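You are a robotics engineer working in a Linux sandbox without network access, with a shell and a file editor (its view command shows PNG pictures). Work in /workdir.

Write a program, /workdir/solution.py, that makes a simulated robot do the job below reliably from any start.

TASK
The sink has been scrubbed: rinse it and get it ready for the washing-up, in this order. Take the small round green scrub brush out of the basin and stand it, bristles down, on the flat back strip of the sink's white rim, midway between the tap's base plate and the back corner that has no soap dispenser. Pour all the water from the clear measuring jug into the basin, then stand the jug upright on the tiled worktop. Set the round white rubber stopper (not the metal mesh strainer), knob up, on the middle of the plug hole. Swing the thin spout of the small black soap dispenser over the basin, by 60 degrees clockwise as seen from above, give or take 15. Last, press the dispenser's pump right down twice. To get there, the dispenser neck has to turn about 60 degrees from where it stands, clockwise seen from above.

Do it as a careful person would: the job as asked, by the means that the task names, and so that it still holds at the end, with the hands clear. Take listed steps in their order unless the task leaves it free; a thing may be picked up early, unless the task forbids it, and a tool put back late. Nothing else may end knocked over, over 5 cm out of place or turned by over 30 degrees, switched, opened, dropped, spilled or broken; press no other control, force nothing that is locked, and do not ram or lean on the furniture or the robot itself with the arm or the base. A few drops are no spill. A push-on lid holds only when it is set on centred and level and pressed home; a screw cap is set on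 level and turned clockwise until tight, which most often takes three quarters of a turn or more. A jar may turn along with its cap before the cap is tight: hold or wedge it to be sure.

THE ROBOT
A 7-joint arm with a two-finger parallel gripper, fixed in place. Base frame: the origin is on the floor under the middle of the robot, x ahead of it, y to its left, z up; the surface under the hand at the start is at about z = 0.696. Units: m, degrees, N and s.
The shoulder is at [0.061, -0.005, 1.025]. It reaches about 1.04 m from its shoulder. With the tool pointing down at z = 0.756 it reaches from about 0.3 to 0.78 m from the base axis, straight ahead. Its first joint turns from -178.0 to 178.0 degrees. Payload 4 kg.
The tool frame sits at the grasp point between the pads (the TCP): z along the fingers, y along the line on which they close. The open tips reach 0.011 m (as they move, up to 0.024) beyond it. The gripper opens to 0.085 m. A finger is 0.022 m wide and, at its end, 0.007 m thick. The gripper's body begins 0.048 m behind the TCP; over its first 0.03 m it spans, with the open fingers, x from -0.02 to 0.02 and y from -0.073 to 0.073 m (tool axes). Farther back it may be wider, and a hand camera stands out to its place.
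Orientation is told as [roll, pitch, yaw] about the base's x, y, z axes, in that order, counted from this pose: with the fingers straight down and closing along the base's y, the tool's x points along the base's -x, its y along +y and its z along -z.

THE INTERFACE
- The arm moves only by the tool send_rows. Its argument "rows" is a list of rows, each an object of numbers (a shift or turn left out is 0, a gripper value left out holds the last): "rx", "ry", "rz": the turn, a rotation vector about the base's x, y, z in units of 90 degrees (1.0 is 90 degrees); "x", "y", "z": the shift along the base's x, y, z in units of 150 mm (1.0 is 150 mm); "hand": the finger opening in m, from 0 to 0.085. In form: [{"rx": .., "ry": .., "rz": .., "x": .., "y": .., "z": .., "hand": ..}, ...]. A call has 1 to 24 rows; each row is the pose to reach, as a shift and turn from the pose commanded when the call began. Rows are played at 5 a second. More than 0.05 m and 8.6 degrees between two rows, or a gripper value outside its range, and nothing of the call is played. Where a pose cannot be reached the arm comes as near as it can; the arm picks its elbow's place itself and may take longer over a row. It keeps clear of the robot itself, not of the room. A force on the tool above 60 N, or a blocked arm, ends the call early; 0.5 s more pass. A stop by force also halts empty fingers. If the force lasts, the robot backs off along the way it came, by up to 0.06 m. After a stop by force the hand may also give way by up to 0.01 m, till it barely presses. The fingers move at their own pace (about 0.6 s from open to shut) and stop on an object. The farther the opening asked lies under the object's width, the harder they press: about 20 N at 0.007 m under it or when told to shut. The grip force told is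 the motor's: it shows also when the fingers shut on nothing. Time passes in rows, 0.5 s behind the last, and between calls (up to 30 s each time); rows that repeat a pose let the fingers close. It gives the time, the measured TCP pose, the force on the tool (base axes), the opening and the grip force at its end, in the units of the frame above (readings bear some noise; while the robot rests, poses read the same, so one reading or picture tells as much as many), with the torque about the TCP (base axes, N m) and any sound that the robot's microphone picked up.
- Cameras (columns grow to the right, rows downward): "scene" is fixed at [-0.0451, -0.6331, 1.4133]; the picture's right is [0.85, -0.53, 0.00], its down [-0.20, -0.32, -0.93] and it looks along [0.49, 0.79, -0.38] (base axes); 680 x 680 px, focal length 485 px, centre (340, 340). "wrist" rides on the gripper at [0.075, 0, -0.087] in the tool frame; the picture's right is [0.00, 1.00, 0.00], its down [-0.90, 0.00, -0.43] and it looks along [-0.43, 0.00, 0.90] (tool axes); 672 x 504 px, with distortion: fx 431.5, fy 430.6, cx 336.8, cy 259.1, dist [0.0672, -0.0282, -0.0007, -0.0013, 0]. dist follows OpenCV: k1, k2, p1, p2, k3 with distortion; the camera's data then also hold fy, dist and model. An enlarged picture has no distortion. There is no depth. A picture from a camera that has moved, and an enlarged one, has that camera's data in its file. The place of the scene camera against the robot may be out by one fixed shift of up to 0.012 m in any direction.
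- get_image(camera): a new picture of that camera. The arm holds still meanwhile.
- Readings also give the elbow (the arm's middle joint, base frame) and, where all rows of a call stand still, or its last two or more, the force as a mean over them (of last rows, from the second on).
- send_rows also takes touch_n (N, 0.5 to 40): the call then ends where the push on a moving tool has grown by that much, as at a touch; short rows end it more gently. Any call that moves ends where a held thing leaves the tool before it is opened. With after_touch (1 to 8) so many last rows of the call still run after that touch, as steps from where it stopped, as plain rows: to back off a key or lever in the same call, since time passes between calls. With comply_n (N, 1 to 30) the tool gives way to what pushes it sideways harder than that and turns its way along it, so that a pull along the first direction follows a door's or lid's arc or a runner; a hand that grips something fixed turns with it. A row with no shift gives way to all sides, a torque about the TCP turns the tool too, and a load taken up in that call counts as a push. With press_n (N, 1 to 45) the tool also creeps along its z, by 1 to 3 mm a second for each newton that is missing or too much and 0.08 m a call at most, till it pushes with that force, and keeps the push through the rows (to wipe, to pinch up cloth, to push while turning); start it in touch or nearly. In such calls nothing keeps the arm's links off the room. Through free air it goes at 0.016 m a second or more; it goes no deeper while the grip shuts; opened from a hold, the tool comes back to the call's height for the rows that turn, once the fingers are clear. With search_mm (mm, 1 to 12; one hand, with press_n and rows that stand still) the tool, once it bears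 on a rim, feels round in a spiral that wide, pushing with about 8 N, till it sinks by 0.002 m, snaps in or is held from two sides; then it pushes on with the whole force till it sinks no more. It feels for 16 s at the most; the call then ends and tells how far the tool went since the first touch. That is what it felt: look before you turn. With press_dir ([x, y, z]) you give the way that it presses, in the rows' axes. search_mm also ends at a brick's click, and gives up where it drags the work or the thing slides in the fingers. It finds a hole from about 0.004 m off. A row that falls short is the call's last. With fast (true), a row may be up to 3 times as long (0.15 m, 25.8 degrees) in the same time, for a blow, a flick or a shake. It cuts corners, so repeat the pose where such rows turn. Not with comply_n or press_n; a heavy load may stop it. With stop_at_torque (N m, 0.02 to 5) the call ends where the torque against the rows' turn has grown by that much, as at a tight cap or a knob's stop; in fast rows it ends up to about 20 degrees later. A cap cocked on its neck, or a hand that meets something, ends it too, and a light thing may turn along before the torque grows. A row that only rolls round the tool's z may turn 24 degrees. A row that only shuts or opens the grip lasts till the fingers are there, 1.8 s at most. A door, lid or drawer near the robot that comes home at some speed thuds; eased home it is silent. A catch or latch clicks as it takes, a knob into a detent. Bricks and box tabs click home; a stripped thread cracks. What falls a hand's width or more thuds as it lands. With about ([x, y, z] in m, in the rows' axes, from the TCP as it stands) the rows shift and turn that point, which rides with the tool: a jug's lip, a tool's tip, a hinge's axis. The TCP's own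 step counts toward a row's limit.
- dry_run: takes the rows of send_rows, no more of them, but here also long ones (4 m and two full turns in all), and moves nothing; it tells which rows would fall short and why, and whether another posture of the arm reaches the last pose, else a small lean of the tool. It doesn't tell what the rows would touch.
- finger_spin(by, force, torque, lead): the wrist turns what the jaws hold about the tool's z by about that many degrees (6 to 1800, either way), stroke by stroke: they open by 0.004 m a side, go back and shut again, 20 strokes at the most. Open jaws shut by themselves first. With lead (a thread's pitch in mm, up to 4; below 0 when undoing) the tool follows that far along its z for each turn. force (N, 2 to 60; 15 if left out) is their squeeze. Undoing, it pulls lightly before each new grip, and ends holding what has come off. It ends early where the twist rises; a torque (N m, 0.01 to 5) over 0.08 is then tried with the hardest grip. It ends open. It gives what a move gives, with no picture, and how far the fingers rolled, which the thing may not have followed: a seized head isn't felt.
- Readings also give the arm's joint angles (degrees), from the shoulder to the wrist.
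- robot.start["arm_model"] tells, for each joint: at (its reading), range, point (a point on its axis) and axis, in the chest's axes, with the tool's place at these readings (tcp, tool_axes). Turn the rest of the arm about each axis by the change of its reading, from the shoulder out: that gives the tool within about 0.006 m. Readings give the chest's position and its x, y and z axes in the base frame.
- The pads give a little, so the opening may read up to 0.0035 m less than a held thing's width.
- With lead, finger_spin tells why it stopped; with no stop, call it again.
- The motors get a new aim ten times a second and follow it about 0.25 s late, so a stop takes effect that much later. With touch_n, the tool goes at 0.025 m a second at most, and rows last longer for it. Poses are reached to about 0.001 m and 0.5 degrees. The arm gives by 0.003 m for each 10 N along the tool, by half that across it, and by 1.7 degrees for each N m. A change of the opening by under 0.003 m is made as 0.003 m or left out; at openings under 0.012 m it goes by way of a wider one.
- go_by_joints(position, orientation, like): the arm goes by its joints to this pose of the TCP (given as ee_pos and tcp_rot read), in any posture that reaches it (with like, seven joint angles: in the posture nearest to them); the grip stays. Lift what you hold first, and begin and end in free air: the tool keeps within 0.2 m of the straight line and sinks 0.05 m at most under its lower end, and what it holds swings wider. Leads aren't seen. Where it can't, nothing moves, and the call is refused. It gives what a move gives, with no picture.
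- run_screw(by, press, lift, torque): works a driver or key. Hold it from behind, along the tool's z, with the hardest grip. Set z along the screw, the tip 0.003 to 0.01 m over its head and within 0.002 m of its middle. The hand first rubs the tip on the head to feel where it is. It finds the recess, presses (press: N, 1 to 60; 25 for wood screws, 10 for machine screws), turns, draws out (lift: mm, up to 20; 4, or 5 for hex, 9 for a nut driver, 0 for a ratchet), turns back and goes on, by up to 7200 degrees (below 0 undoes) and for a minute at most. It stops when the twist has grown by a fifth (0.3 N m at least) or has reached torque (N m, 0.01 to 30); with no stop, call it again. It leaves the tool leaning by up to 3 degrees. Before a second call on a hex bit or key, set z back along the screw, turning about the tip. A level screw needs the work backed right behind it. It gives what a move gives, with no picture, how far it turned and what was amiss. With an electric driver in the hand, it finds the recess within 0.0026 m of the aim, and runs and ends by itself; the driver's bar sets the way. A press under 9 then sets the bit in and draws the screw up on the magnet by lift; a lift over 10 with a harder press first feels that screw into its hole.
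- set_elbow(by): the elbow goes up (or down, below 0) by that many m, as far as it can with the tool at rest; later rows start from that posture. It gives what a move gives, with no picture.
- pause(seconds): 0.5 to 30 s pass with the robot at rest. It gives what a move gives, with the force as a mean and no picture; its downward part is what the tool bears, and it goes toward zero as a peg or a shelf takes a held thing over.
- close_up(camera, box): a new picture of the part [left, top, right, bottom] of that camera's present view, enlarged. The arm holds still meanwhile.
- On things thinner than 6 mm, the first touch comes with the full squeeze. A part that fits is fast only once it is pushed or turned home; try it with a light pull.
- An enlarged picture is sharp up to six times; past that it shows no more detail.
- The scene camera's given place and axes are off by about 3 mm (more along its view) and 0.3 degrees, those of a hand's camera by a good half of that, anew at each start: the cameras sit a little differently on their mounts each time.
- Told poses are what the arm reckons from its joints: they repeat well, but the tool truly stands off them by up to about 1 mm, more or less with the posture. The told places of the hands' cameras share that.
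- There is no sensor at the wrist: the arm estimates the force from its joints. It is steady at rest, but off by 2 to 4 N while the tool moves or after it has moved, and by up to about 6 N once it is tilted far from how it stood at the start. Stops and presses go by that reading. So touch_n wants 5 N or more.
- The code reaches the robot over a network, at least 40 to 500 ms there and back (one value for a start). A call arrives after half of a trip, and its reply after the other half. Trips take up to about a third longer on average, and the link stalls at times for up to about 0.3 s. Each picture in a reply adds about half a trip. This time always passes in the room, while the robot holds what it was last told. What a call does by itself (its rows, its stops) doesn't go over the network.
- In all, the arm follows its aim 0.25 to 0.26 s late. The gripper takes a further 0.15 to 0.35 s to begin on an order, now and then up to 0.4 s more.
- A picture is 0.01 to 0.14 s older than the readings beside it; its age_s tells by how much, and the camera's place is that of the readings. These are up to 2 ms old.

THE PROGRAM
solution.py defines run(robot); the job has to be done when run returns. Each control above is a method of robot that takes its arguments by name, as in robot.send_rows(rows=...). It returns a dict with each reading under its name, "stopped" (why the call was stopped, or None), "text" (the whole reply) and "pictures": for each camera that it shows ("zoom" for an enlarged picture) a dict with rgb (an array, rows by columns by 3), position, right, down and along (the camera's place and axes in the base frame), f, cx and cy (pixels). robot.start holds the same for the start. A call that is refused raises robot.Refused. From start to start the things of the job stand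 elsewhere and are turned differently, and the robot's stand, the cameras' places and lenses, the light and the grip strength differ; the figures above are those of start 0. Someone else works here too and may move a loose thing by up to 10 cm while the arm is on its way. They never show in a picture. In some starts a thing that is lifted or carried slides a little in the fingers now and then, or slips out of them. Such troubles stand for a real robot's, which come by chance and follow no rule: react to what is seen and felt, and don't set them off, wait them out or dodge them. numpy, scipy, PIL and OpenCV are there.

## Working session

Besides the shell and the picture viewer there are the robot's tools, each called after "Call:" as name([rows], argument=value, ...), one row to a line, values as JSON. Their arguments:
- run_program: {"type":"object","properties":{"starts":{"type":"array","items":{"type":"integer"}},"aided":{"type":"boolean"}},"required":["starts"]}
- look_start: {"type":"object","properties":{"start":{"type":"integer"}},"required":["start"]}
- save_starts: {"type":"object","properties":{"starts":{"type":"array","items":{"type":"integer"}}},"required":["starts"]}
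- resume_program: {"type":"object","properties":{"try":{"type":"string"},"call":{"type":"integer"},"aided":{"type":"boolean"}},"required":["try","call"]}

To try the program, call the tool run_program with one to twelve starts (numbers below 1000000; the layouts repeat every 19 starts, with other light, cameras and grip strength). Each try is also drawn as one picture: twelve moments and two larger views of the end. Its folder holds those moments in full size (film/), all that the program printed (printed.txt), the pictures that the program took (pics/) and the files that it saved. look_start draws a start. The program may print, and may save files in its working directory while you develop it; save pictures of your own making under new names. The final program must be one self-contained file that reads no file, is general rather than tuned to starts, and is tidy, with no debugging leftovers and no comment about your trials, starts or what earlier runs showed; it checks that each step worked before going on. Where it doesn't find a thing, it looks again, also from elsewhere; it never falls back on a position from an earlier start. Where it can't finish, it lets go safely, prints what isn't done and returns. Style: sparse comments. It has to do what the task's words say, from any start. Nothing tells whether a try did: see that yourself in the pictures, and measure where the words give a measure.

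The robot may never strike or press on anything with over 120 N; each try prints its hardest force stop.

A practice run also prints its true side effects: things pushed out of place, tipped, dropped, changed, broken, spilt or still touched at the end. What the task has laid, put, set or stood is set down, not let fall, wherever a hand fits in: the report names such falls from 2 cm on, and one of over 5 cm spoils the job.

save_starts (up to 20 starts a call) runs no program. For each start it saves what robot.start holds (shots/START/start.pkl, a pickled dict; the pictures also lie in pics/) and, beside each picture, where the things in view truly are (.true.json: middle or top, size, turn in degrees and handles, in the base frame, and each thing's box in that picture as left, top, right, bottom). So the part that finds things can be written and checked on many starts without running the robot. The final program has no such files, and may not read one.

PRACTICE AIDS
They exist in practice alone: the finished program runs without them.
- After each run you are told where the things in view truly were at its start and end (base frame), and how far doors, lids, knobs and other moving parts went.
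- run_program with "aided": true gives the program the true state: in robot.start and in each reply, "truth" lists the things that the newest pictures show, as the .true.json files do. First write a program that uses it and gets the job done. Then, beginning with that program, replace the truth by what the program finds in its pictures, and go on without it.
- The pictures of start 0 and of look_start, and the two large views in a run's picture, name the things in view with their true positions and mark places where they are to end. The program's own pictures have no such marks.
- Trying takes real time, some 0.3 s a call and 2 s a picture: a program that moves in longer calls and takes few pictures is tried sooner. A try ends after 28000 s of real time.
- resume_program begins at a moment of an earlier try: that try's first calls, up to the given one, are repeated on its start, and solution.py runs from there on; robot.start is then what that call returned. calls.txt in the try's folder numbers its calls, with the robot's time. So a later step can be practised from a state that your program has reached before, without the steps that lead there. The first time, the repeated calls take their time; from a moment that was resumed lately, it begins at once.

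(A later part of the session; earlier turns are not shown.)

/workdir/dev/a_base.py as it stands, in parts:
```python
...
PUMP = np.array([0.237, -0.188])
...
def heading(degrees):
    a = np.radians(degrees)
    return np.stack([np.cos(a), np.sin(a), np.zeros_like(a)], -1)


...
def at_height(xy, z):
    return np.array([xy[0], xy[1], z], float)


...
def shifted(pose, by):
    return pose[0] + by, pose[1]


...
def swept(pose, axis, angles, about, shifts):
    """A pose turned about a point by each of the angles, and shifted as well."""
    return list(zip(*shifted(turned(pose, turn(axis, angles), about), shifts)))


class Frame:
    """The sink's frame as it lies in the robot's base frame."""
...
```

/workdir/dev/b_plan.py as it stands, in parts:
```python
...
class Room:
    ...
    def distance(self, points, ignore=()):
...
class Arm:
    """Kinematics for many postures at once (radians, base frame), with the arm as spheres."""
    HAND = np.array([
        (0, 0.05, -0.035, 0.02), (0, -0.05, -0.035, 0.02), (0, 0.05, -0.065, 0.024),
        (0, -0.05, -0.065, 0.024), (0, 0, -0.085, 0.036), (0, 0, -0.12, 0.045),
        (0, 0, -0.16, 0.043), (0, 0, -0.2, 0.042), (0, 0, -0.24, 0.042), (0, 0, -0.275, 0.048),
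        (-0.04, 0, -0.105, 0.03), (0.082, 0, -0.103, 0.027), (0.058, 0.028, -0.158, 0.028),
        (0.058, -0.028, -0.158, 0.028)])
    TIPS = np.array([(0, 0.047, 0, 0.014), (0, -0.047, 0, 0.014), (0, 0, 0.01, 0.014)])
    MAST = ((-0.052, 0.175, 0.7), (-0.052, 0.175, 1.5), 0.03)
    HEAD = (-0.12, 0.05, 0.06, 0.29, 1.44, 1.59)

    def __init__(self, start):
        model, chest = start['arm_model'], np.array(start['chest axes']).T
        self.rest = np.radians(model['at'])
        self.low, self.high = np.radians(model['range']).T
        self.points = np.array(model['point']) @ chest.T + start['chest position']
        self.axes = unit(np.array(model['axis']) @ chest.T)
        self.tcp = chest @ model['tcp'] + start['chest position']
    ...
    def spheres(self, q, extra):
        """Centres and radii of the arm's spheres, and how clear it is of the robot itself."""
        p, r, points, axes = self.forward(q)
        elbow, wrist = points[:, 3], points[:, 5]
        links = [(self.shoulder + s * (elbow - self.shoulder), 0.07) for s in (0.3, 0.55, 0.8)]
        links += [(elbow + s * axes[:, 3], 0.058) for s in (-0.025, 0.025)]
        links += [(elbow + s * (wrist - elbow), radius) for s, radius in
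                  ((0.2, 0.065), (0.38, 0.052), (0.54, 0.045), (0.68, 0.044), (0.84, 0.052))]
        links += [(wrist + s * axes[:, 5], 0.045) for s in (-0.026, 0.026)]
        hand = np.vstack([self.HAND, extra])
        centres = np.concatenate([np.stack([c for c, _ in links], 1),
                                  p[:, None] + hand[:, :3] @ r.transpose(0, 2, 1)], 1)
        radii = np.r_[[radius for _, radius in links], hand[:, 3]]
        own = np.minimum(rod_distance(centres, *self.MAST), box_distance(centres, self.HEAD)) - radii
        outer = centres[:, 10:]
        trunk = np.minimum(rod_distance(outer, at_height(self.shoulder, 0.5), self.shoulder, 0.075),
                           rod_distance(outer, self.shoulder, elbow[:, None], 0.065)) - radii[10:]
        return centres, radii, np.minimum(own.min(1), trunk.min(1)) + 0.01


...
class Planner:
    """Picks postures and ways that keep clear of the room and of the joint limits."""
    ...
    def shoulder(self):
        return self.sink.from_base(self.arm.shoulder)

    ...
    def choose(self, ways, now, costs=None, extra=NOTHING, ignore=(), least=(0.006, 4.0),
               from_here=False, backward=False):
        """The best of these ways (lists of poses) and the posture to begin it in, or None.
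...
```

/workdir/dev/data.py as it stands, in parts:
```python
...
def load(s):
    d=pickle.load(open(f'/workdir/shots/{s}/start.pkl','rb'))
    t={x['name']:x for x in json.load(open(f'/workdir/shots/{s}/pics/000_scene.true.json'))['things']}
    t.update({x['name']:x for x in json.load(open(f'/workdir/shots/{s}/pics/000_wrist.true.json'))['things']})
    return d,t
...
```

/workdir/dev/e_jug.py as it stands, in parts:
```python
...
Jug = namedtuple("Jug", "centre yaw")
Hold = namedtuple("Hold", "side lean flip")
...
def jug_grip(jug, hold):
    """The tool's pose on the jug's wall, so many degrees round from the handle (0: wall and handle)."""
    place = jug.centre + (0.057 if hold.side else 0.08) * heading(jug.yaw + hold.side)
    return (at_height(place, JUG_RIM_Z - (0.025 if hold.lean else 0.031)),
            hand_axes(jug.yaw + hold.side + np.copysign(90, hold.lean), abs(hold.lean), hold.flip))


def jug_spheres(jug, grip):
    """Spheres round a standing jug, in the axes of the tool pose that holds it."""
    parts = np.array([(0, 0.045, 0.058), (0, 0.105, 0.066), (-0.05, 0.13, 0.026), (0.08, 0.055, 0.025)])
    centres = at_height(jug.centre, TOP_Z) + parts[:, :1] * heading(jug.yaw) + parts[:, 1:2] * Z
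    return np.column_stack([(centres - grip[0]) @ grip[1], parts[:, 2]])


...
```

View /workdir/my/a.jpg

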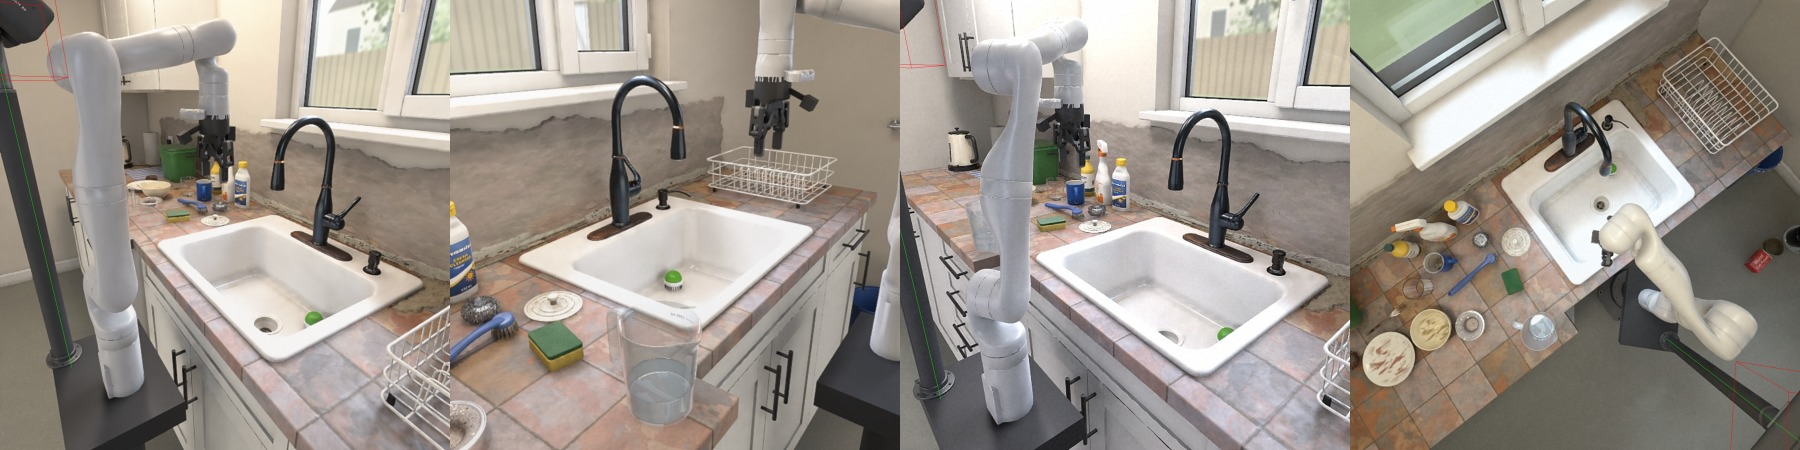

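```bash
cd /workdir
sed -i 's/HEAD = (-0.12, 0.05, 0.06, 0.29, 1.44, 1.59)/HEAD = (-0.12, 0.02, 0.08, 0.27, 1.48, 1.59)/; s/np.minimum(own.min(1), trunk.min(1)) + 0.01/1.5 * np.minimum(own.min(1), trunk.min(1)) + 0.015/' dev/b_plan.py
cat > dev/t3.py <<'E'
import sys,time,pickle
for f in ('a_base','b_plan','e_jug'): exec(open(f+'.py').read())
from data import load
rng=np.random.default_rng(0)
T=np.arange(0,106,10.5)
def tipping(side,flip,toward,lip,lip2,low):
    c=at_height(lip,0)-.0725*heading(toward); jug=Jug(c,toward+180)
    hold=shifted(jug_grip(jug,Hold(side,0,flip)),-.008*Z); sph=jug_spheres(jug,hold)
    up=shifted(hold,.055*Z); mouth=at_height(lip,1.102)
    return swept(up,np.cross(Z,heading(toward)),T,mouth,np.outer((low-mouth[2])*np.minimum(T/70,1)**1.5,Z)+np.outer(T/105,at_height(lip2-lip,0))),sph
for s in map(int,sys.argv[1:]):
    st,t=load(s); pl=Planner(st); pl.sink=Frame(*t['plug hole']['top'][:2],t['white sink']['yaw']+90)
    pl.room.things.update(pump=(PUMP - (0.03, 0.0), 0.07, .99),brush=((.249,.244),.035,.97))
    print('start',s,pl.shoulder.round(2)[:2],pl.sink.yaw)
    for h in (-165,-150,-135,-120,-105,-90,-75,-60,60,75,90,105,120,135,150,165):
        out=[]
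        for flip in (False,True):
            ways=[];costs=[];keys=[]
            for x in (-.11,-.07,-.02,.05):
              for y in (-.15,-.08,0,.07,.13,.2):
                for back in (0,):
                  for low,c in ((1.0,0),(1.05,.1),(1.1,.2)):
                    lip=np.array([x,y]); land=lip+.05*heading(h)[:2]
                    if abs(land[0])>.125 or not -.19<land[1]<.22: continue
                    w,sph=tipping(0,flip,h,lip,lip-back*heading(h)[:2],low)
                    P=np.array([p for p,_ in w]);A=np.array([r for _,r in w]); S=np.vstack([sph,Arm.HAND])
                    if (pl.room.distance(P[:,None]+S[:,:3]@A.transpose(0,2,1))-S[:,3]).min()>.02: ways.append(w);costs.append(c);keys.append((x,y,low))
            ch=pl.choose(ways,np.zeros(7),costs,least=(.025,10),backward=True)
            if ch: out.append('%s%s %.0f/%.0f'%('F' if flip else 'N',keys[ch.index],ch.clearance*1000,ch.slack))
        if out: print('  ',h,*out,flush=True)
E
cd dev; export OMP_NUM_THREADS=1; (python3 t3.py 0 1 3 > /tmp/o1 &  python3 t3.py 12 4 17 > /tmp/o2; wait); cat /tmp/o1 /tmp/o2 | tr -s ' ' | sed 's/, /,/g; s/0\././g'
```

```text
start 0 [-.47 -.03] .0
 -165 F(-.02,-.15,1.1) 45/11
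 -120 N(-.07,.13,1.1) 45/14 F(-.07,.2,1.1) 43/11
 -105 F(-.11,.2,1.1) 45/16
 -90 F(-.11,.2,1.0) 33/20
 -75 F(-.11,-.08,1.0) 27/17
 90 N(-.11,-.15,1.0) 31/20
 105 N(-.11,-.15,1.0) 45/17
 120 N(-.07,-.15,1.1) 37/15
 165 N(-.07,.2,1.05) 45/16
start 1 [-.47 -.08] .0
 -120 N(-.07,.13,1.1) 45/12
 -105 N(-.11,.2,1.05) 44/13 F(-.11,.2,1.1) 45/15
 -90 F(-.11,.2,1.0) 33/20
 -75 F(-.11,-.08,1.0) 27/19
 -60 F(-.11,-.08,1.1) 42/14
 90 N(-.11,-.15,1.0) 31/20
 105 N(-.11,-.15,1.0) 45/18
 120 N(-.07,-.15,1.0) 41/14
 135 F(-.02,-.15,1.1) 45/12
 165 N(-.07,.2,1.0) 45/19
start 3 [-.47 .02] .0
 -165 F(-.02,-.15,1.1) 45/16
 -120 N(-.07,.2,1.1) 45/13 F(-.07,.2,1.1) 43/11
 -105 F(-.07,.2,1.0) 33/20
 -90 F(-.11,.2,1.0) 33/19
 -75 F(-.11,-.08,1.0) 27/14
 75 N(-.11,.13,1.0) 29/12
 90 N(-.11,-.15,1.0) 31/18
 105 N(-.11,-.15,1.1) 45/18
 120 N(-.07,-.15,1.1) 37/12 F(-.07,-.15,1.1) 45/10
 165 N(-.02,.2,1.1) 40/16 F(-.02,.2,1.1) 30/12
start 12 [-.52 -.08] .0
 -105 N(-.11,.2,1.1) 45/11 F(-.11,.13,1.0) 31/20
 -90 N(-.07,.2,1.05) 30/12 F(-.11,.2,1.0) 33/20
 -75 F(-.11,-.08,1.0) 27/16
 -60 F(-.11,-.08,1.05) 29/10
 90 N(-.11,-.15,1.0) 31/20
 105 N(-.11,-.15,1.0) 45/18
 120 N(-.07,-.15,1.0) 41/20
 135 N(-.07,-.15,1.1) 45/14 F(-.07,-.15,1.1) 45/12
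start 4 [-.52 .02] .0
 -165 F(-.07,-.15,1.1) 44/16
 -135 N(-.07,.13,1.1) 45/12
 -120 N(-.07,.2,1.0) 45/10 F(-.07,.2,1.1) 43/16
 -105 F(-.11,.2,1.0) 45/20
 -90 F(-.11,.2,1.0) 33/19
 -75 F(-.11,-.08,1.0) 27/10
 90 N(-.11,-.15,1.0) 31/18
 105 N(-.11,-.15,1.0) 45/20
 120 N(-.07,-.15,1.1) 37/18
 135 F(-.07,-.08,1.1) 45/10
 165 N(-.07,.2,1.1) 40/16
start 17 [-.49 .21] -45.0
 -150 N(-.02,.2,1.1) 45/13 F(-.02,.2,1.1) 45/13
 -135 F(-.02,.2,1.0) 33/19
 -120 F(-.07,.2,1.0) 45/20
 -105 F(-.11,.2,1.0) 45/20
 -90 F(-.11,.2,1.0) 33/20
 60 N(-.11,.13,1.0) 43/20
 75 N(-.11,.13,1.0) 29/20
 105 N(-.11,-.08,1.1) 29/17 F(-.11,-.08,1.05) 45/11
```

```bash
cd /workdir && ls && wc -l dev/*.py && cat build.sh && cat dev/a_base.py
```

```text
__pycache__
all.txt
build.sh
dev
my
pics
pr.sh
runs
shots
solution.py
start0
  120 dev/a_base.py
  285 dev/b_plan.py
  102 dev/c_move.py
   31 dev/d_aided.py
   30 dev/data.py
   26 dev/dbg.py
   15 dev/e1.py
   33 dev/e2.py
   25 dev/e3.py
   32 dev/e4.py
  123 dev/e_jug.py
  347 dev/f_task.py
   14 dev/kin0.py
   58 dev/lib0.py
   32 dev/m1.py
   13 dev/m2.py
   16 dev/m3.py
   18 dev/m4.py
   12 dev/mont.py
  351 dev/old_task.py
   12 dev/shots.py
   21 dev/summ.py
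    6 dev/t1.py
   18 dev/t2.py
   30 dev/t3.py
   30 dev/t4.py
   11 dev/t5.py
   15 dev/t6.py
   14 dev/t7.py
 1840 total
#!/bin/bash
cd /workdir
case $1 in
aided) cat dev/a_base.py dev/dbg.py dev/b_plan.py dev/c_move.py dev/d_aided.py dev/e_jug.py dev/f_task.py > solution.py;;
esac
python3 -m py_compile solution.py
"""Rinse the sink and make it ready: brush, jug, stopper, soap dispenser.

Places are in the sink's frame unless said otherwise: the origin lies on the floor
under the plug hole, x points to the wall, y to the left, z up. Units: m, degrees, N.
"""
from collections import namedtuple

import cv2
import numpy as np
from scipy import ndimage, optimize
from scipy.spatial.transform import Rotation

X, Y, Z = np.eye(3)

# The sink and its fittings.
FLOOR_Z, TOP_Z, RIM_Z = 0.696, 0.903, 0.915
RIM = (-0.243, 0.319, -0.305, 0.342)
BASIN = (-0.178, 0.172, -0.24, 0.272)
TAP = np.array([0.238, 0.019])
PLATE_HALF = (0.034, 0.131)
PUMP = np.array([0.237, -0.188])
PUMP_TOP = 0.98


Choice = namedtuple("Choice", "index posture cost clearance slack")


class Unfinished(Exception):
    """A step cannot be completed."""


# ---------------------------------------------------------------- geometry

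def unit(v):
    v = np.asarray(v, float)
    return v / np.linalg.norm(v, axis=-1, keepdims=True)


def turn(axis, degrees):
    x, y, z = unit(axis)
    skew = np.array([[0, -z, y], [z, 0, -x], [-y, x, 0]])
    angle = np.radians(degrees)[..., None, None]
    return np.eye(3) + np.sin(angle) * skew + (1 - np.cos(angle)) * (skew @ skew)


def heading(degrees):
    a = np.radians(degrees)
    return np.stack([np.cos(a), np.sin(a), np.zeros_like(a)], -1)


def bearing(v):
    return float(np.degrees(np.arctan2(v[1], v[0])))


def wrap(degrees):
    return (degrees + 180.0) % 360.0 - 180.0


def at_height(xy, z):
    return np.array([xy[0], xy[1], z], float)


def apart(a, b):
    return float(np.hypot(a[0] - b[0], a[1] - b[1]))


def hand_axes(toward, lean, flip=False):
    """Tool axes with the fingers leaning from straight down toward a heading.

    The camera rides on the side the fingers point to, or with flip on the other side.
    """
    axes = turn(Z, toward) @ turn(Y, -lean) @ np.diag([1.0, -1.0, -1.0])
    return axes @ turn(Z, 180) if flip else axes


def between(a, b, step=0.03, turn_step=6.0):
    """Poses (position, axes) on the straight way from a to b, a itself left out."""
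    swing = Rotation.from_matrix(b[1] @ a[1].T).as_rotvec()
    count = int(np.ceil(max(np.linalg.norm(b[0] - a[0]) / step,
                            np.degrees(np.linalg.norm(swing)) / turn_step, 1e-6)))
    share = np.arange(1, count + 1)[:, None] / count
    return list(zip(a[0] + share * (b[0] - a[0]), Rotation.from_rotvec(share * swing).as_matrix() @ a[1]))


def through(poses, step=0.03, turn_step=6.0):
    way = [poses[0]]
    for a, b in zip(poses, poses[1:]):
        way += between(a, b, step, turn_step)
    return way


def shifted(pose, by):
    return pose[0] + by, pose[1]


def turned(pose, rotation, about):
    return about + rotation @ (pose[0] - about), rotation @ pose[1]


def swept(pose, axis, angles, about, shifts):
    """A pose turned about a point by each of the angles, and shifted as well."""
    return list(zip(*shifted(turned(pose, turn(axis, angles), about), shifts)))


class Frame:
    """The sink's frame as it lies in the robot's base frame."""

    def __init__(self, x=0.0, y=0.0, yaw=0.0):
        self.origin, self.yaw, self.axes = np.array([x, y, 0.0]), yaw, turn(Z, yaw)

    def to_base(self, points):
        return np.asarray(points, float) @ self.axes.T + self.origin

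    def from_base(self, points):
        return (np.asarray(points, float) - self.origin) @ self.axes

    def moved(self, dx, dy, dyaw):
        return Frame(*self.to_base([dx, dy, 0.0])[:2], self.yaw + dyaw)
```

```bash
cd /workdir && cat dev/b_plan.py dev/c_move.py
```

```text
# ---------------------------------------------------------------- arm and room

def box_distance(points, box):
    box = np.asarray(box, points.dtype)
    over = np.maximum(box[0::2] - points, points - box[1::2])
    outside = np.maximum(over, 0)
    deepest = np.maximum(np.maximum(over[..., 0], over[..., 1]), over[..., 2])
    return np.sqrt(np.einsum('...i,...i', outside, outside)) + np.minimum(deepest, 0)


def rod_distance(points, a, b, radius):
    a, b = np.asarray(a, points.dtype), np.asarray(b, points.dtype)
    along, offset = b - a, points - a
    share = np.clip(np.einsum('...i,...i', offset, along) / np.einsum('...i,...i', along, along), 0, 1)
    offset = offset - share[..., None] * along
    return np.sqrt(np.einsum('...i,...i', offset, offset)) - radius


class Room:
    """Distances to the space that the arm has to keep out of."""

    CORNER = np.array([-0.9, -0.9, 0.6])
    CELL = 0.0125
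    SHAPE = (116, 164, 104)
    BLOCKS = [
        (0.345, 1.0, -2.0, 2.0, 0.0, 3.0),       # wall
        (0.315, 1.0, -2.0, 0.5, 1.27, 1.32),     # window sill
        (-0.39, 1.0, 0.43, 2.0, 0.0, RIM_Z),     # deep part of the worktop
        (-0.16, 0.32, -2.0, -0.45, 0.0, 1.05),   # dish rack
        (0.2, 0.35, 0.46, 0.85, 0.0, 1.2),       # bottles
        (0.06, 0.35, 0.65, 2.0, 0.0, 1.01),      # mug and glass
        (-0.17, 0.1, 0.7, 2.0, 0.0, 0.97),       # strainer and dishes
        (-0.12, 0.2, 0.5, 0.8, 0.0, 0.94),       # sponge and scourers
    ]

    def __init__(self):
        grid = (np.moveaxis(np.indices(self.SHAPE), 0, -1) * self.CELL + self.CORNER).astype(np.float32)
        hollow = np.array(BASIN + (FLOOR_Z, 3.0)) + np.array([1, -1, 1, -1, 1, 0]) * 0.03
        near = np.maximum(box_distance(grid, (-0.3, 1.0, -2.0, 2.0, 0.0, RIM_Z)),
                          0.03 - box_distance(grid, hollow))
        for block in self.BLOCKS:
            near = np.minimum(near, box_distance(grid, block))
        arch = [(TAP[0] - 0.105 + 0.105 * np.cos(a), TAP[1], 1.235 + 0.105 * np.sin(a))
                for a in np.radians(np.arange(0, 181, 30))]
        line = [at_height(TAP, 1.1)] + arch
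        rods = [(a, b, 0.017) for a, b in zip(line, line[1:])]
        rods += [(arch[-1], at_height(arch[-1], 1.165), 0.024),
                 (at_height(TAP, RIM_Z), at_height(TAP, 1.1), 0.033),
                 (at_height(TAP, 1.026), at_height(TAP - (0, 0.07), 1.026), 0.024),
                 (at_height(TAP - (0, 0.075), 1.04), at_height(TAP + (0.065, -0.09), 1.115), 0.014)]
        for rod in rods:
            near = np.minimum(near, rod_distance(grid, *rod))
        self.field = near
        self.things = {}

    def distance(self, points, ignore=()):
        cells = np.moveaxis((points - self.CORNER) / self.CELL, -1, 0)
        near = ndimage.map_coordinates(self.field, cells, order=1, mode='nearest')
        for name, (xy, radius, top) in self.things.items():
            if name not in ignore:
                side = np.hypot(points[..., 0] - xy[0], points[..., 1] - xy[1]) - radius
                above = points[..., 2] - top
                near = np.minimum(near, np.hypot(np.maximum(side, 0), np.maximum(above, 0))
                                  + np.minimum(np.maximum(side, above), 0))
        return near


class Arm:
    """Kinematics for many postures at once (radians, base frame), with the arm as spheres."""

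    HAND = np.array([
        (0, 0.05, -0.035, 0.02), (0, -0.05, -0.035, 0.02), (0, 0.05, -0.065, 0.024),
        (0, -0.05, -0.065, 0.024), (0, 0, -0.085, 0.036), (0, 0, -0.12, 0.045),
        (0, 0, -0.16, 0.043), (0, 0, -0.2, 0.042), (0, 0, -0.24, 0.042), (0, 0, -0.275, 0.048),
        (-0.04, 0, -0.105, 0.03), (0.082, 0, -0.103, 0.027), (0.058, 0.028, -0.158, 0.028),
        (0.058, -0.028, -0.158, 0.028)])
    TIPS = np.array([(0, 0.047, 0, 0.014), (0, -0.047, 0, 0.014), (0, 0, 0.01, 0.014)])
    MAST = ((-0.052, 0.175, 0.7), (-0.052, 0.175, 1.5), 0.03)
    HEAD = (-0.12, 0.02, 0.08, 0.27, 1.48, 1.59)

    def __init__(self, start):
        model, chest = start['arm_model'], np.array(start['chest axes']).T
        self.rest = np.radians(model['at'])
        self.low, self.high = np.radians(model['range']).T
        self.points = np.array(model['point']) @ chest.T + start['chest position']
        self.axes = unit(np.array(model['axis']) @ chest.T)
        self.tcp = chest @ model['tcp'] + start['chest position']
        self.tool = Rotation.from_matrix(chest @ np.array(model['tool_axes']).T).as_matrix()
        self.skew = np.cross(self.axes[:, None], np.eye(3)[None]).transpose(0, 2, 1)
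        self.shoulder = at_height(self.points[0], self.points[1][2])
        elbow, wrist = self.points[3], self.points[5]
        self.upper, self.fore = np.linalg.norm(elbow - self.shoulder), np.linalg.norm(wrist - elbow)
        self.hand_length = np.linalg.norm(self.tcp - wrist)
        self.tool_at_zero = self.forward(np.zeros((1, 7)))[1][0]

    def forward(self, q):
        """Tool position and axes, and each joint's point and axis."""
        angle = (q - self.rest)[..., None, None]
        steps = np.eye(3) + np.sin(angle) * self.skew + (1 - np.cos(angle)) * (self.skew @ self.skew)
        points, axes = np.empty((2, len(q), 7, 3))
        points[:, 0], axes[:, 0], rotation = self.points[0], self.axes[0], steps[:, 0]
        for i in range(1, 7):
            points[:, i] = points[:, i - 1] + rotation @ (self.points[i] - self.points[i - 1])
            axes[:, i] = rotation @ self.axes[i]
            rotation = rotation @ steps[:, i]
        return points[:, 6] + rotation @ (self.tcp - self.points[6]), rotation @ self.tool, points, axes

    def track(self, q, position, rotation, rounds=2):
        """Least joint motion to nearby poses, as the arm makes it; also the miss that is left."""
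        for i in range(rounds + 1):
            p, r, points, axes = self.forward(q)
            miss = np.hstack([position - p, 0.5 * np.cross(r, rotation, axis=1).sum(2)])
            if i == rounds:
                return q, np.linalg.norm(miss, axis=1)
            jacobian = np.concatenate([np.cross(axes, p[:, None] - points), axes], 2)
            square = jacobian.transpose(0, 2, 1) @ jacobian + 2e-5 * np.eye(6)
            q = q + (jacobian @ np.linalg.solve(square, miss[..., None]))[..., 0]

    def postures(self, position, rotation, swivels=np.arange(-84, 85, 14)):
        """Postures for poses, over the elbow's swivel; returns each one's pose index too."""
        index = np.repeat(np.arange(len(position)), len(swivels))
        swivel = np.radians(np.tile(swivels, len(position)))[:, None]
        line = (position - self.hand_length * rotation[:, :, 2] - self.shoulder)[index]
        reach = np.linalg.norm(line, axis=1, keepdims=True)
        along = line / reach
        side = unit(np.cross(Z, along))
        cosine = np.clip((self.upper ** 2 + reach ** 2 - self.fore ** 2) / (2 * self.upper * reach), -1, 0.9999)
        out = np.cos(swivel) * np.cross(along, side) + np.sin(swivel) * side
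        upper = cosine * along + np.sqrt(1 - cosine ** 2) * out
        fore = unit(line - self.upper * upper)
        hinge = unit(np.cross(upper, fore))
        bend = np.arccos(np.clip((upper * fore).sum(1), -1, 1))

        def both(m):
            a, c = np.arctan2(m[:, 1, 2], m[:, 0, 2]), np.arctan2(m[:, 2, 1], -m[:, 2, 0])
            b = np.arccos(np.clip(m[:, 2, 2], -1, 1))
            return np.stack([a, b, c], 1), np.stack([a + np.pi, -b, c + np.pi], 1)

        upper_axes = np.stack([np.cross(hinge, upper), hinge, upper], 2)
        fore_axes = np.stack([np.cross(hinge, fore), hinge, fore], 2)
        rest = fore_axes.transpose(0, 2, 1) @ rotation[index] @ self.tool_at_zero.T
        q = np.vstack([np.column_stack([s * (1, 1, -1), bend, w * (-1, 1, -1)])
                       for s in both(upper_axes) for w in both(rest)])
        q, index = (q + np.pi) % (2 * np.pi) - np.pi, np.tile(index, 4)
        keep = (self.slack(q) > -3) & (np.abs(q[:, 0]) < 2.4)
        q, index = q[keep], index[keep]
        q, miss = self.track(q, position[index], rotation[index], 3)
        return q[miss < 1e-3], index[miss < 1e-3]

    def slack(self, q):
        """Degrees left to the nearest joint limit."""
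        return np.degrees(np.minimum(q - self.low, self.high - q).min(1))

    def spheres(self, q, extra):
        """Centres and radii of the arm's spheres, and how clear it is of the robot itself."""
        p, r, points, axes = self.forward(q)
        elbow, wrist = points[:, 3], points[:, 5]
        links = [(self.shoulder + s * (elbow - self.shoulder), 0.07) for s in (0.3, 0.55, 0.8)]
        links += [(elbow + s * axes[:, 3], 0.058) for s in (-0.025, 0.025)]
        links += [(elbow + s * (wrist - elbow), radius) for s, radius in
                  ((0.2, 0.065), (0.38, 0.052), (0.54, 0.045), (0.68, 0.044), (0.84, 0.052))]
        links += [(wrist + s * axes[:, 5], 0.045) for s in (-0.026, 0.026)]
        hand = np.vstack([self.HAND, extra])
        centres = np.concatenate([np.stack([c for c, _ in links], 1),
                                  p[:, None] + hand[:, :3] @ r.transpose(0, 2, 1)], 1)
        radii = np.r_[[radius for _, radius in links], hand[:, 3]]
        own = np.minimum(rod_distance(centres, *self.MAST), box_distance(centres, self.HEAD)) - radii
        outer = centres[:, 10:]
        trunk = np.minimum(rod_distance(outer, at_height(self.shoulder, 0.5), self.shoulder, 0.075),
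                           rod_distance(outer, self.shoulder, elbow[:, None], 0.065)) - radii[10:]
        return centres, radii, 1.5 * np.minimum(own.min(1), trunk.min(1)) + 0.015


NOTHING = np.zeros((0, 4))


class Planner:
    """Picks postures and ways that keep clear of the room and of the joint limits."""

    def __init__(self, start):
        self.arm, self.room, self.sink = Arm(start), Room(), Frame()
        self.random = np.random.default_rng(0)
        self.dead_ends = []

    @property
    def shoulder(self):
        return self.sink.from_base(self.arm.shoulder)

    def clearance(self, q, extra=NOTHING, ignore=()):
        centres, radii, own = self.arm.spheres(q, extra)
        return np.minimum((self.room.distance(self.sink.from_base(centres), ignore) - radii).min(1), own)

    def pose(self, q):
        p, r, _, _ = self.arm.forward(q[None])
        return self.sink.from_base(p[0]), self.sink.axes.T @ r[0]

    def choose(self, ways, now, costs=None, extra=NOTHING, ignore=(), least=(0.006, 4.0),
               from_here=False, backward=False):
        """The best of these ways (lists of poses) and the posture to begin it in, or None.

        A way whose end is the hard part is searched faster backward.
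        """
        if not ways:
            return None
        ways = [way[::-1] if backward else way for way in ways]
        length = max(map(len, ways))
        padded = [way + way[-1:] * (length - len(way)) for way in ways]
        position = self.sink.to_base([[pose[0] for pose in way] for way in padded])
        rotation = self.sink.axes @ np.array([[pose[1] for pose in way] for way in padded])
        if from_here:
            first, index = np.tile(now, (len(ways), 1)), np.arange(len(ways))
        else:
            first, index = self.arm.postures(position[:, 0], rotation[:, 0])
        q, clear, slack = first, np.full(len(first), 0.045), np.full(len(first), 20.0)
        for i in range(length):
            before = q
            q, miss = self.arm.track(q, position[index, i], rotation[index, i])
            slack = np.minimum(slack, self.arm.slack(q))
            clear = np.minimum(clear, self.clearance(q, extra, ignore))
            keep = ((miss < 2e-3) & (np.abs(q - before).max(1) < 0.4)
                    & (clear > least[0]) & (slack > least[1]))
            q, first, index, clear, slack = q[keep], first[keep], index[keep], clear[keep], slack[keep]
            if not len(q):
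                return None
        first = q if backward else first
        cost = 3 * (1 - clear / 0.045) ** 2 + 3 * (1 - slack / 20) ** 2 + 0.12 * np.abs(first - now).sum(1)
        if costs is not None:
            cost = cost + np.asarray(costs)[index]
        cost += np.maximum(-first[:, 1], 0) * 1.5
        for posture in self.dead_ends:
            cost += 4 * (np.abs(first - posture)[:, :4].max(1) < 0.5)
        best = np.argmin(cost)
        return Choice(index[best], first[best], cost[best], clear[best], slack[best])

    def route(self, begin, end):
        """Postures from begin to end with free straight joint moves between them, or None."""
        ends = np.array([begin, end])
        weights = np.array([1, 1, 0.7, 0.7, 0.35, 0.35, 0.15])
        room_at_ends = self.clearance(ends, Arm.TIPS) - 0.004

        def extend(a, b):
            """The postures from a toward b as far as they are free, and whether that is all the way."""
            q = np.linspace(a, b, int(np.linalg.norm((b - a) * weights) / 0.025) + 2)
            away = np.linalg.norm((q[:, None] - ends) * weights, axis=2)
            need = np.minimum((room_at_ends + 0.05 * np.maximum(away - 0.1, 0)).min(1), 0.033)
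            blocked = np.flatnonzero(self.clearance(q, Arm.TIPS) < need)
            return (q[:blocked[0]], False) if len(blocked) else (q, True)

        def grow(tree, aim):
            nodes, parents = tree
            parent = int(np.argmin(np.linalg.norm((np.array(nodes) - aim) * weights, axis=1)))
            q, whole = extend(nodes[parent], aim)
            added = list(q[8:-2:8]) + [aim] * whole
            parents += [parent, *range(len(nodes), len(nodes) + len(added) - 1)][:len(added)]
            nodes += added
            return whole, bool(added)

        def branch(tree):
            i, nodes = len(tree[0]) - 1, []
            while i >= 0:
                nodes.append(tree[0][i])
                i = tree[1][i]
            return nodes

        if extend(begin, end)[1]:
            return [begin, end]
        trees = ([begin], [-1]), ([end], [-1])
        for i in range(1500):
            aim = begin + self.random.random() * (end - begin) + self.random.normal(size=7) * self.random.uniform(0.2, 1.2)
            aim = np.clip(aim, self.arm.low + 0.14, self.arm.high - 0.14)
            if grow(trees[i % 2], aim)[1] and grow(trees[1 - i % 2], trees[i % 2][0][-1])[0]:
                break
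        else:
            return None
        found = branch(trees[0])[::-1] + branch(trees[1])[1:]
        for _ in range(80):
            i, j = np.sort(self.random.choice(len(found) - 1, 2, replace=False))
            a, b = (found[k] + self.random.random() * (found[k + 1] - found[k]) for k in (i, j))
            if extend(a, b)[1]:
                found = found[:i + 1] + [a, b] + found[j + 1:]
        route, i = [begin], 0
        while i < len(found) - 1:
            i = next(j for j in range(len(found) - 1, i, -1) if j == i + 1 or extend(found[i], found[j])[1])
            route.append(found[i])
        return route
# ---------------------------------------------------------------- motion

class Slipped(Exception):
    """What the hand held has left it."""


class Hand:
    """Moves the tool, with poses given in the sink's frame."""

    DOWN = np.diag([-1.0, 1.0, -1.0])

    def __init__(self, robot, planner):
        self.robot, self.planner, self.state = robot, planner, robot.start
        self.aim = self.base_pose()

    def base_pose(self):
        axes = Rotation.from_euler('xyz', self.state['tcp_rot'], degrees=True).as_matrix() @ self.DOWN
        return np.array(self.state['ee_pos']), axes

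    @property
    def pose(self):
        (position, axes), sink = self.base_pose(), self.planner.sink
        return sink.from_base(position), sink.axes.T @ axes

    @property
    def target(self):
        sink = self.planner.sink
        return sink.from_base(self.aim[0]), sink.axes.T @ self.aim[1]

    @property
    def posture(self):
        return np.radians(self.state['joint angles'])

    @property
    def gap(self):
        return self.state['finger_gap']

    @property
    def force(self):
        return np.array(self.state['force']) @ self.planner.sink.axes

    def take(self, reply):
        self.state = reply
        trace(self, reply)  # DEV
        return reply

    def follow(self, poses, opening=None, **options):
        """Plays poses as rows; returns why it stopped early, or None."""
        sink = self.planner.sink
        for i in range(0, len(poses), 24):
            rows = []
            for position, axes in poses[i:i + 24]:
                aim = sink.to_base(position), sink.axes @ axes
                swing = Rotation.from_matrix(aim[1] @ self.aim[1].T).as_rotvec() / (np.pi / 2)
                row = dict(zip(('x', 'y', 'z', 'rx', 'ry', 'rz'), np.r_[(aim[0] - self.aim[0]) / 0.15, swing].tolist()))
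                rows.append(row if opening is None else dict(row, hand=float(opening)))
            stopped = self.take(self.robot.send_rows(rows=rows, **options))['stopped']
            off = np.linalg.norm(self.base_pose()[0] - aim[0])
            free = np.linalg.norm(self.force) < 6
            self.aim = self.base_pose() if stopped or (free and off > 0.003) else aim
            stopped = stopped or ('fell short' if free and off > 0.02 else None)
            if stopped:
                return stopped
        return None

    def move(self, *poses, step=0.03, turn_step=6.0, **options):
        return self.follow(through([self.target, *poses], step, turn_step)[1:], **options)

    def grip(self, opening):
        return self.follow([self.target] * 2, opening)

    def rest(self, seconds):
        self.take(self.robot.pause(seconds=seconds))

    def travel(self, posture):
        """Goes to a posture through free air, in short joint moves."""
        for _ in range(4):
            route = self.planner.route(self.posture, posture)
            if route is None:
                break
            stops = [q for a, b in zip(route, route[1:]) for q in
                     np.linspace(a, b, int((np.abs(b - a) / (0.6, 0.5, 0.7, 0.6, 0.9, 0.7, 1.6)).max()) + 2)[1:]]
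            if all(self.hop(q) for q in stops):
                return True
        self.planner.dead_ends.append(posture)
        return False

    def hop(self, q):
        position, axes, _, _ = self.planner.arm.forward(q[None])
        angles = Rotation.from_matrix(axes[0] @ self.DOWN).as_euler('xyz', degrees=True)
        try:
            reply = self.take(self.robot.go_by_joints(position=position[0].tolist(), orientation=angles.tolist(),
                                                      like=np.degrees(q).tolist()))
        except self.robot.Refused as refusal:
            log('refused', refusal, np.degrees(q).round())  # DEV
            return False
        arrived = not reply['stopped'] and np.linalg.norm(self.base_pose()[0] - position[0]) < 0.005
        self.aim = (position[0], axes[0]) if arrived else self.base_pose()
        log('   hop off', np.degrees(self.posture - q).round())  # DEV
        return arrived and np.abs(self.posture - q).max() < 0.35
```

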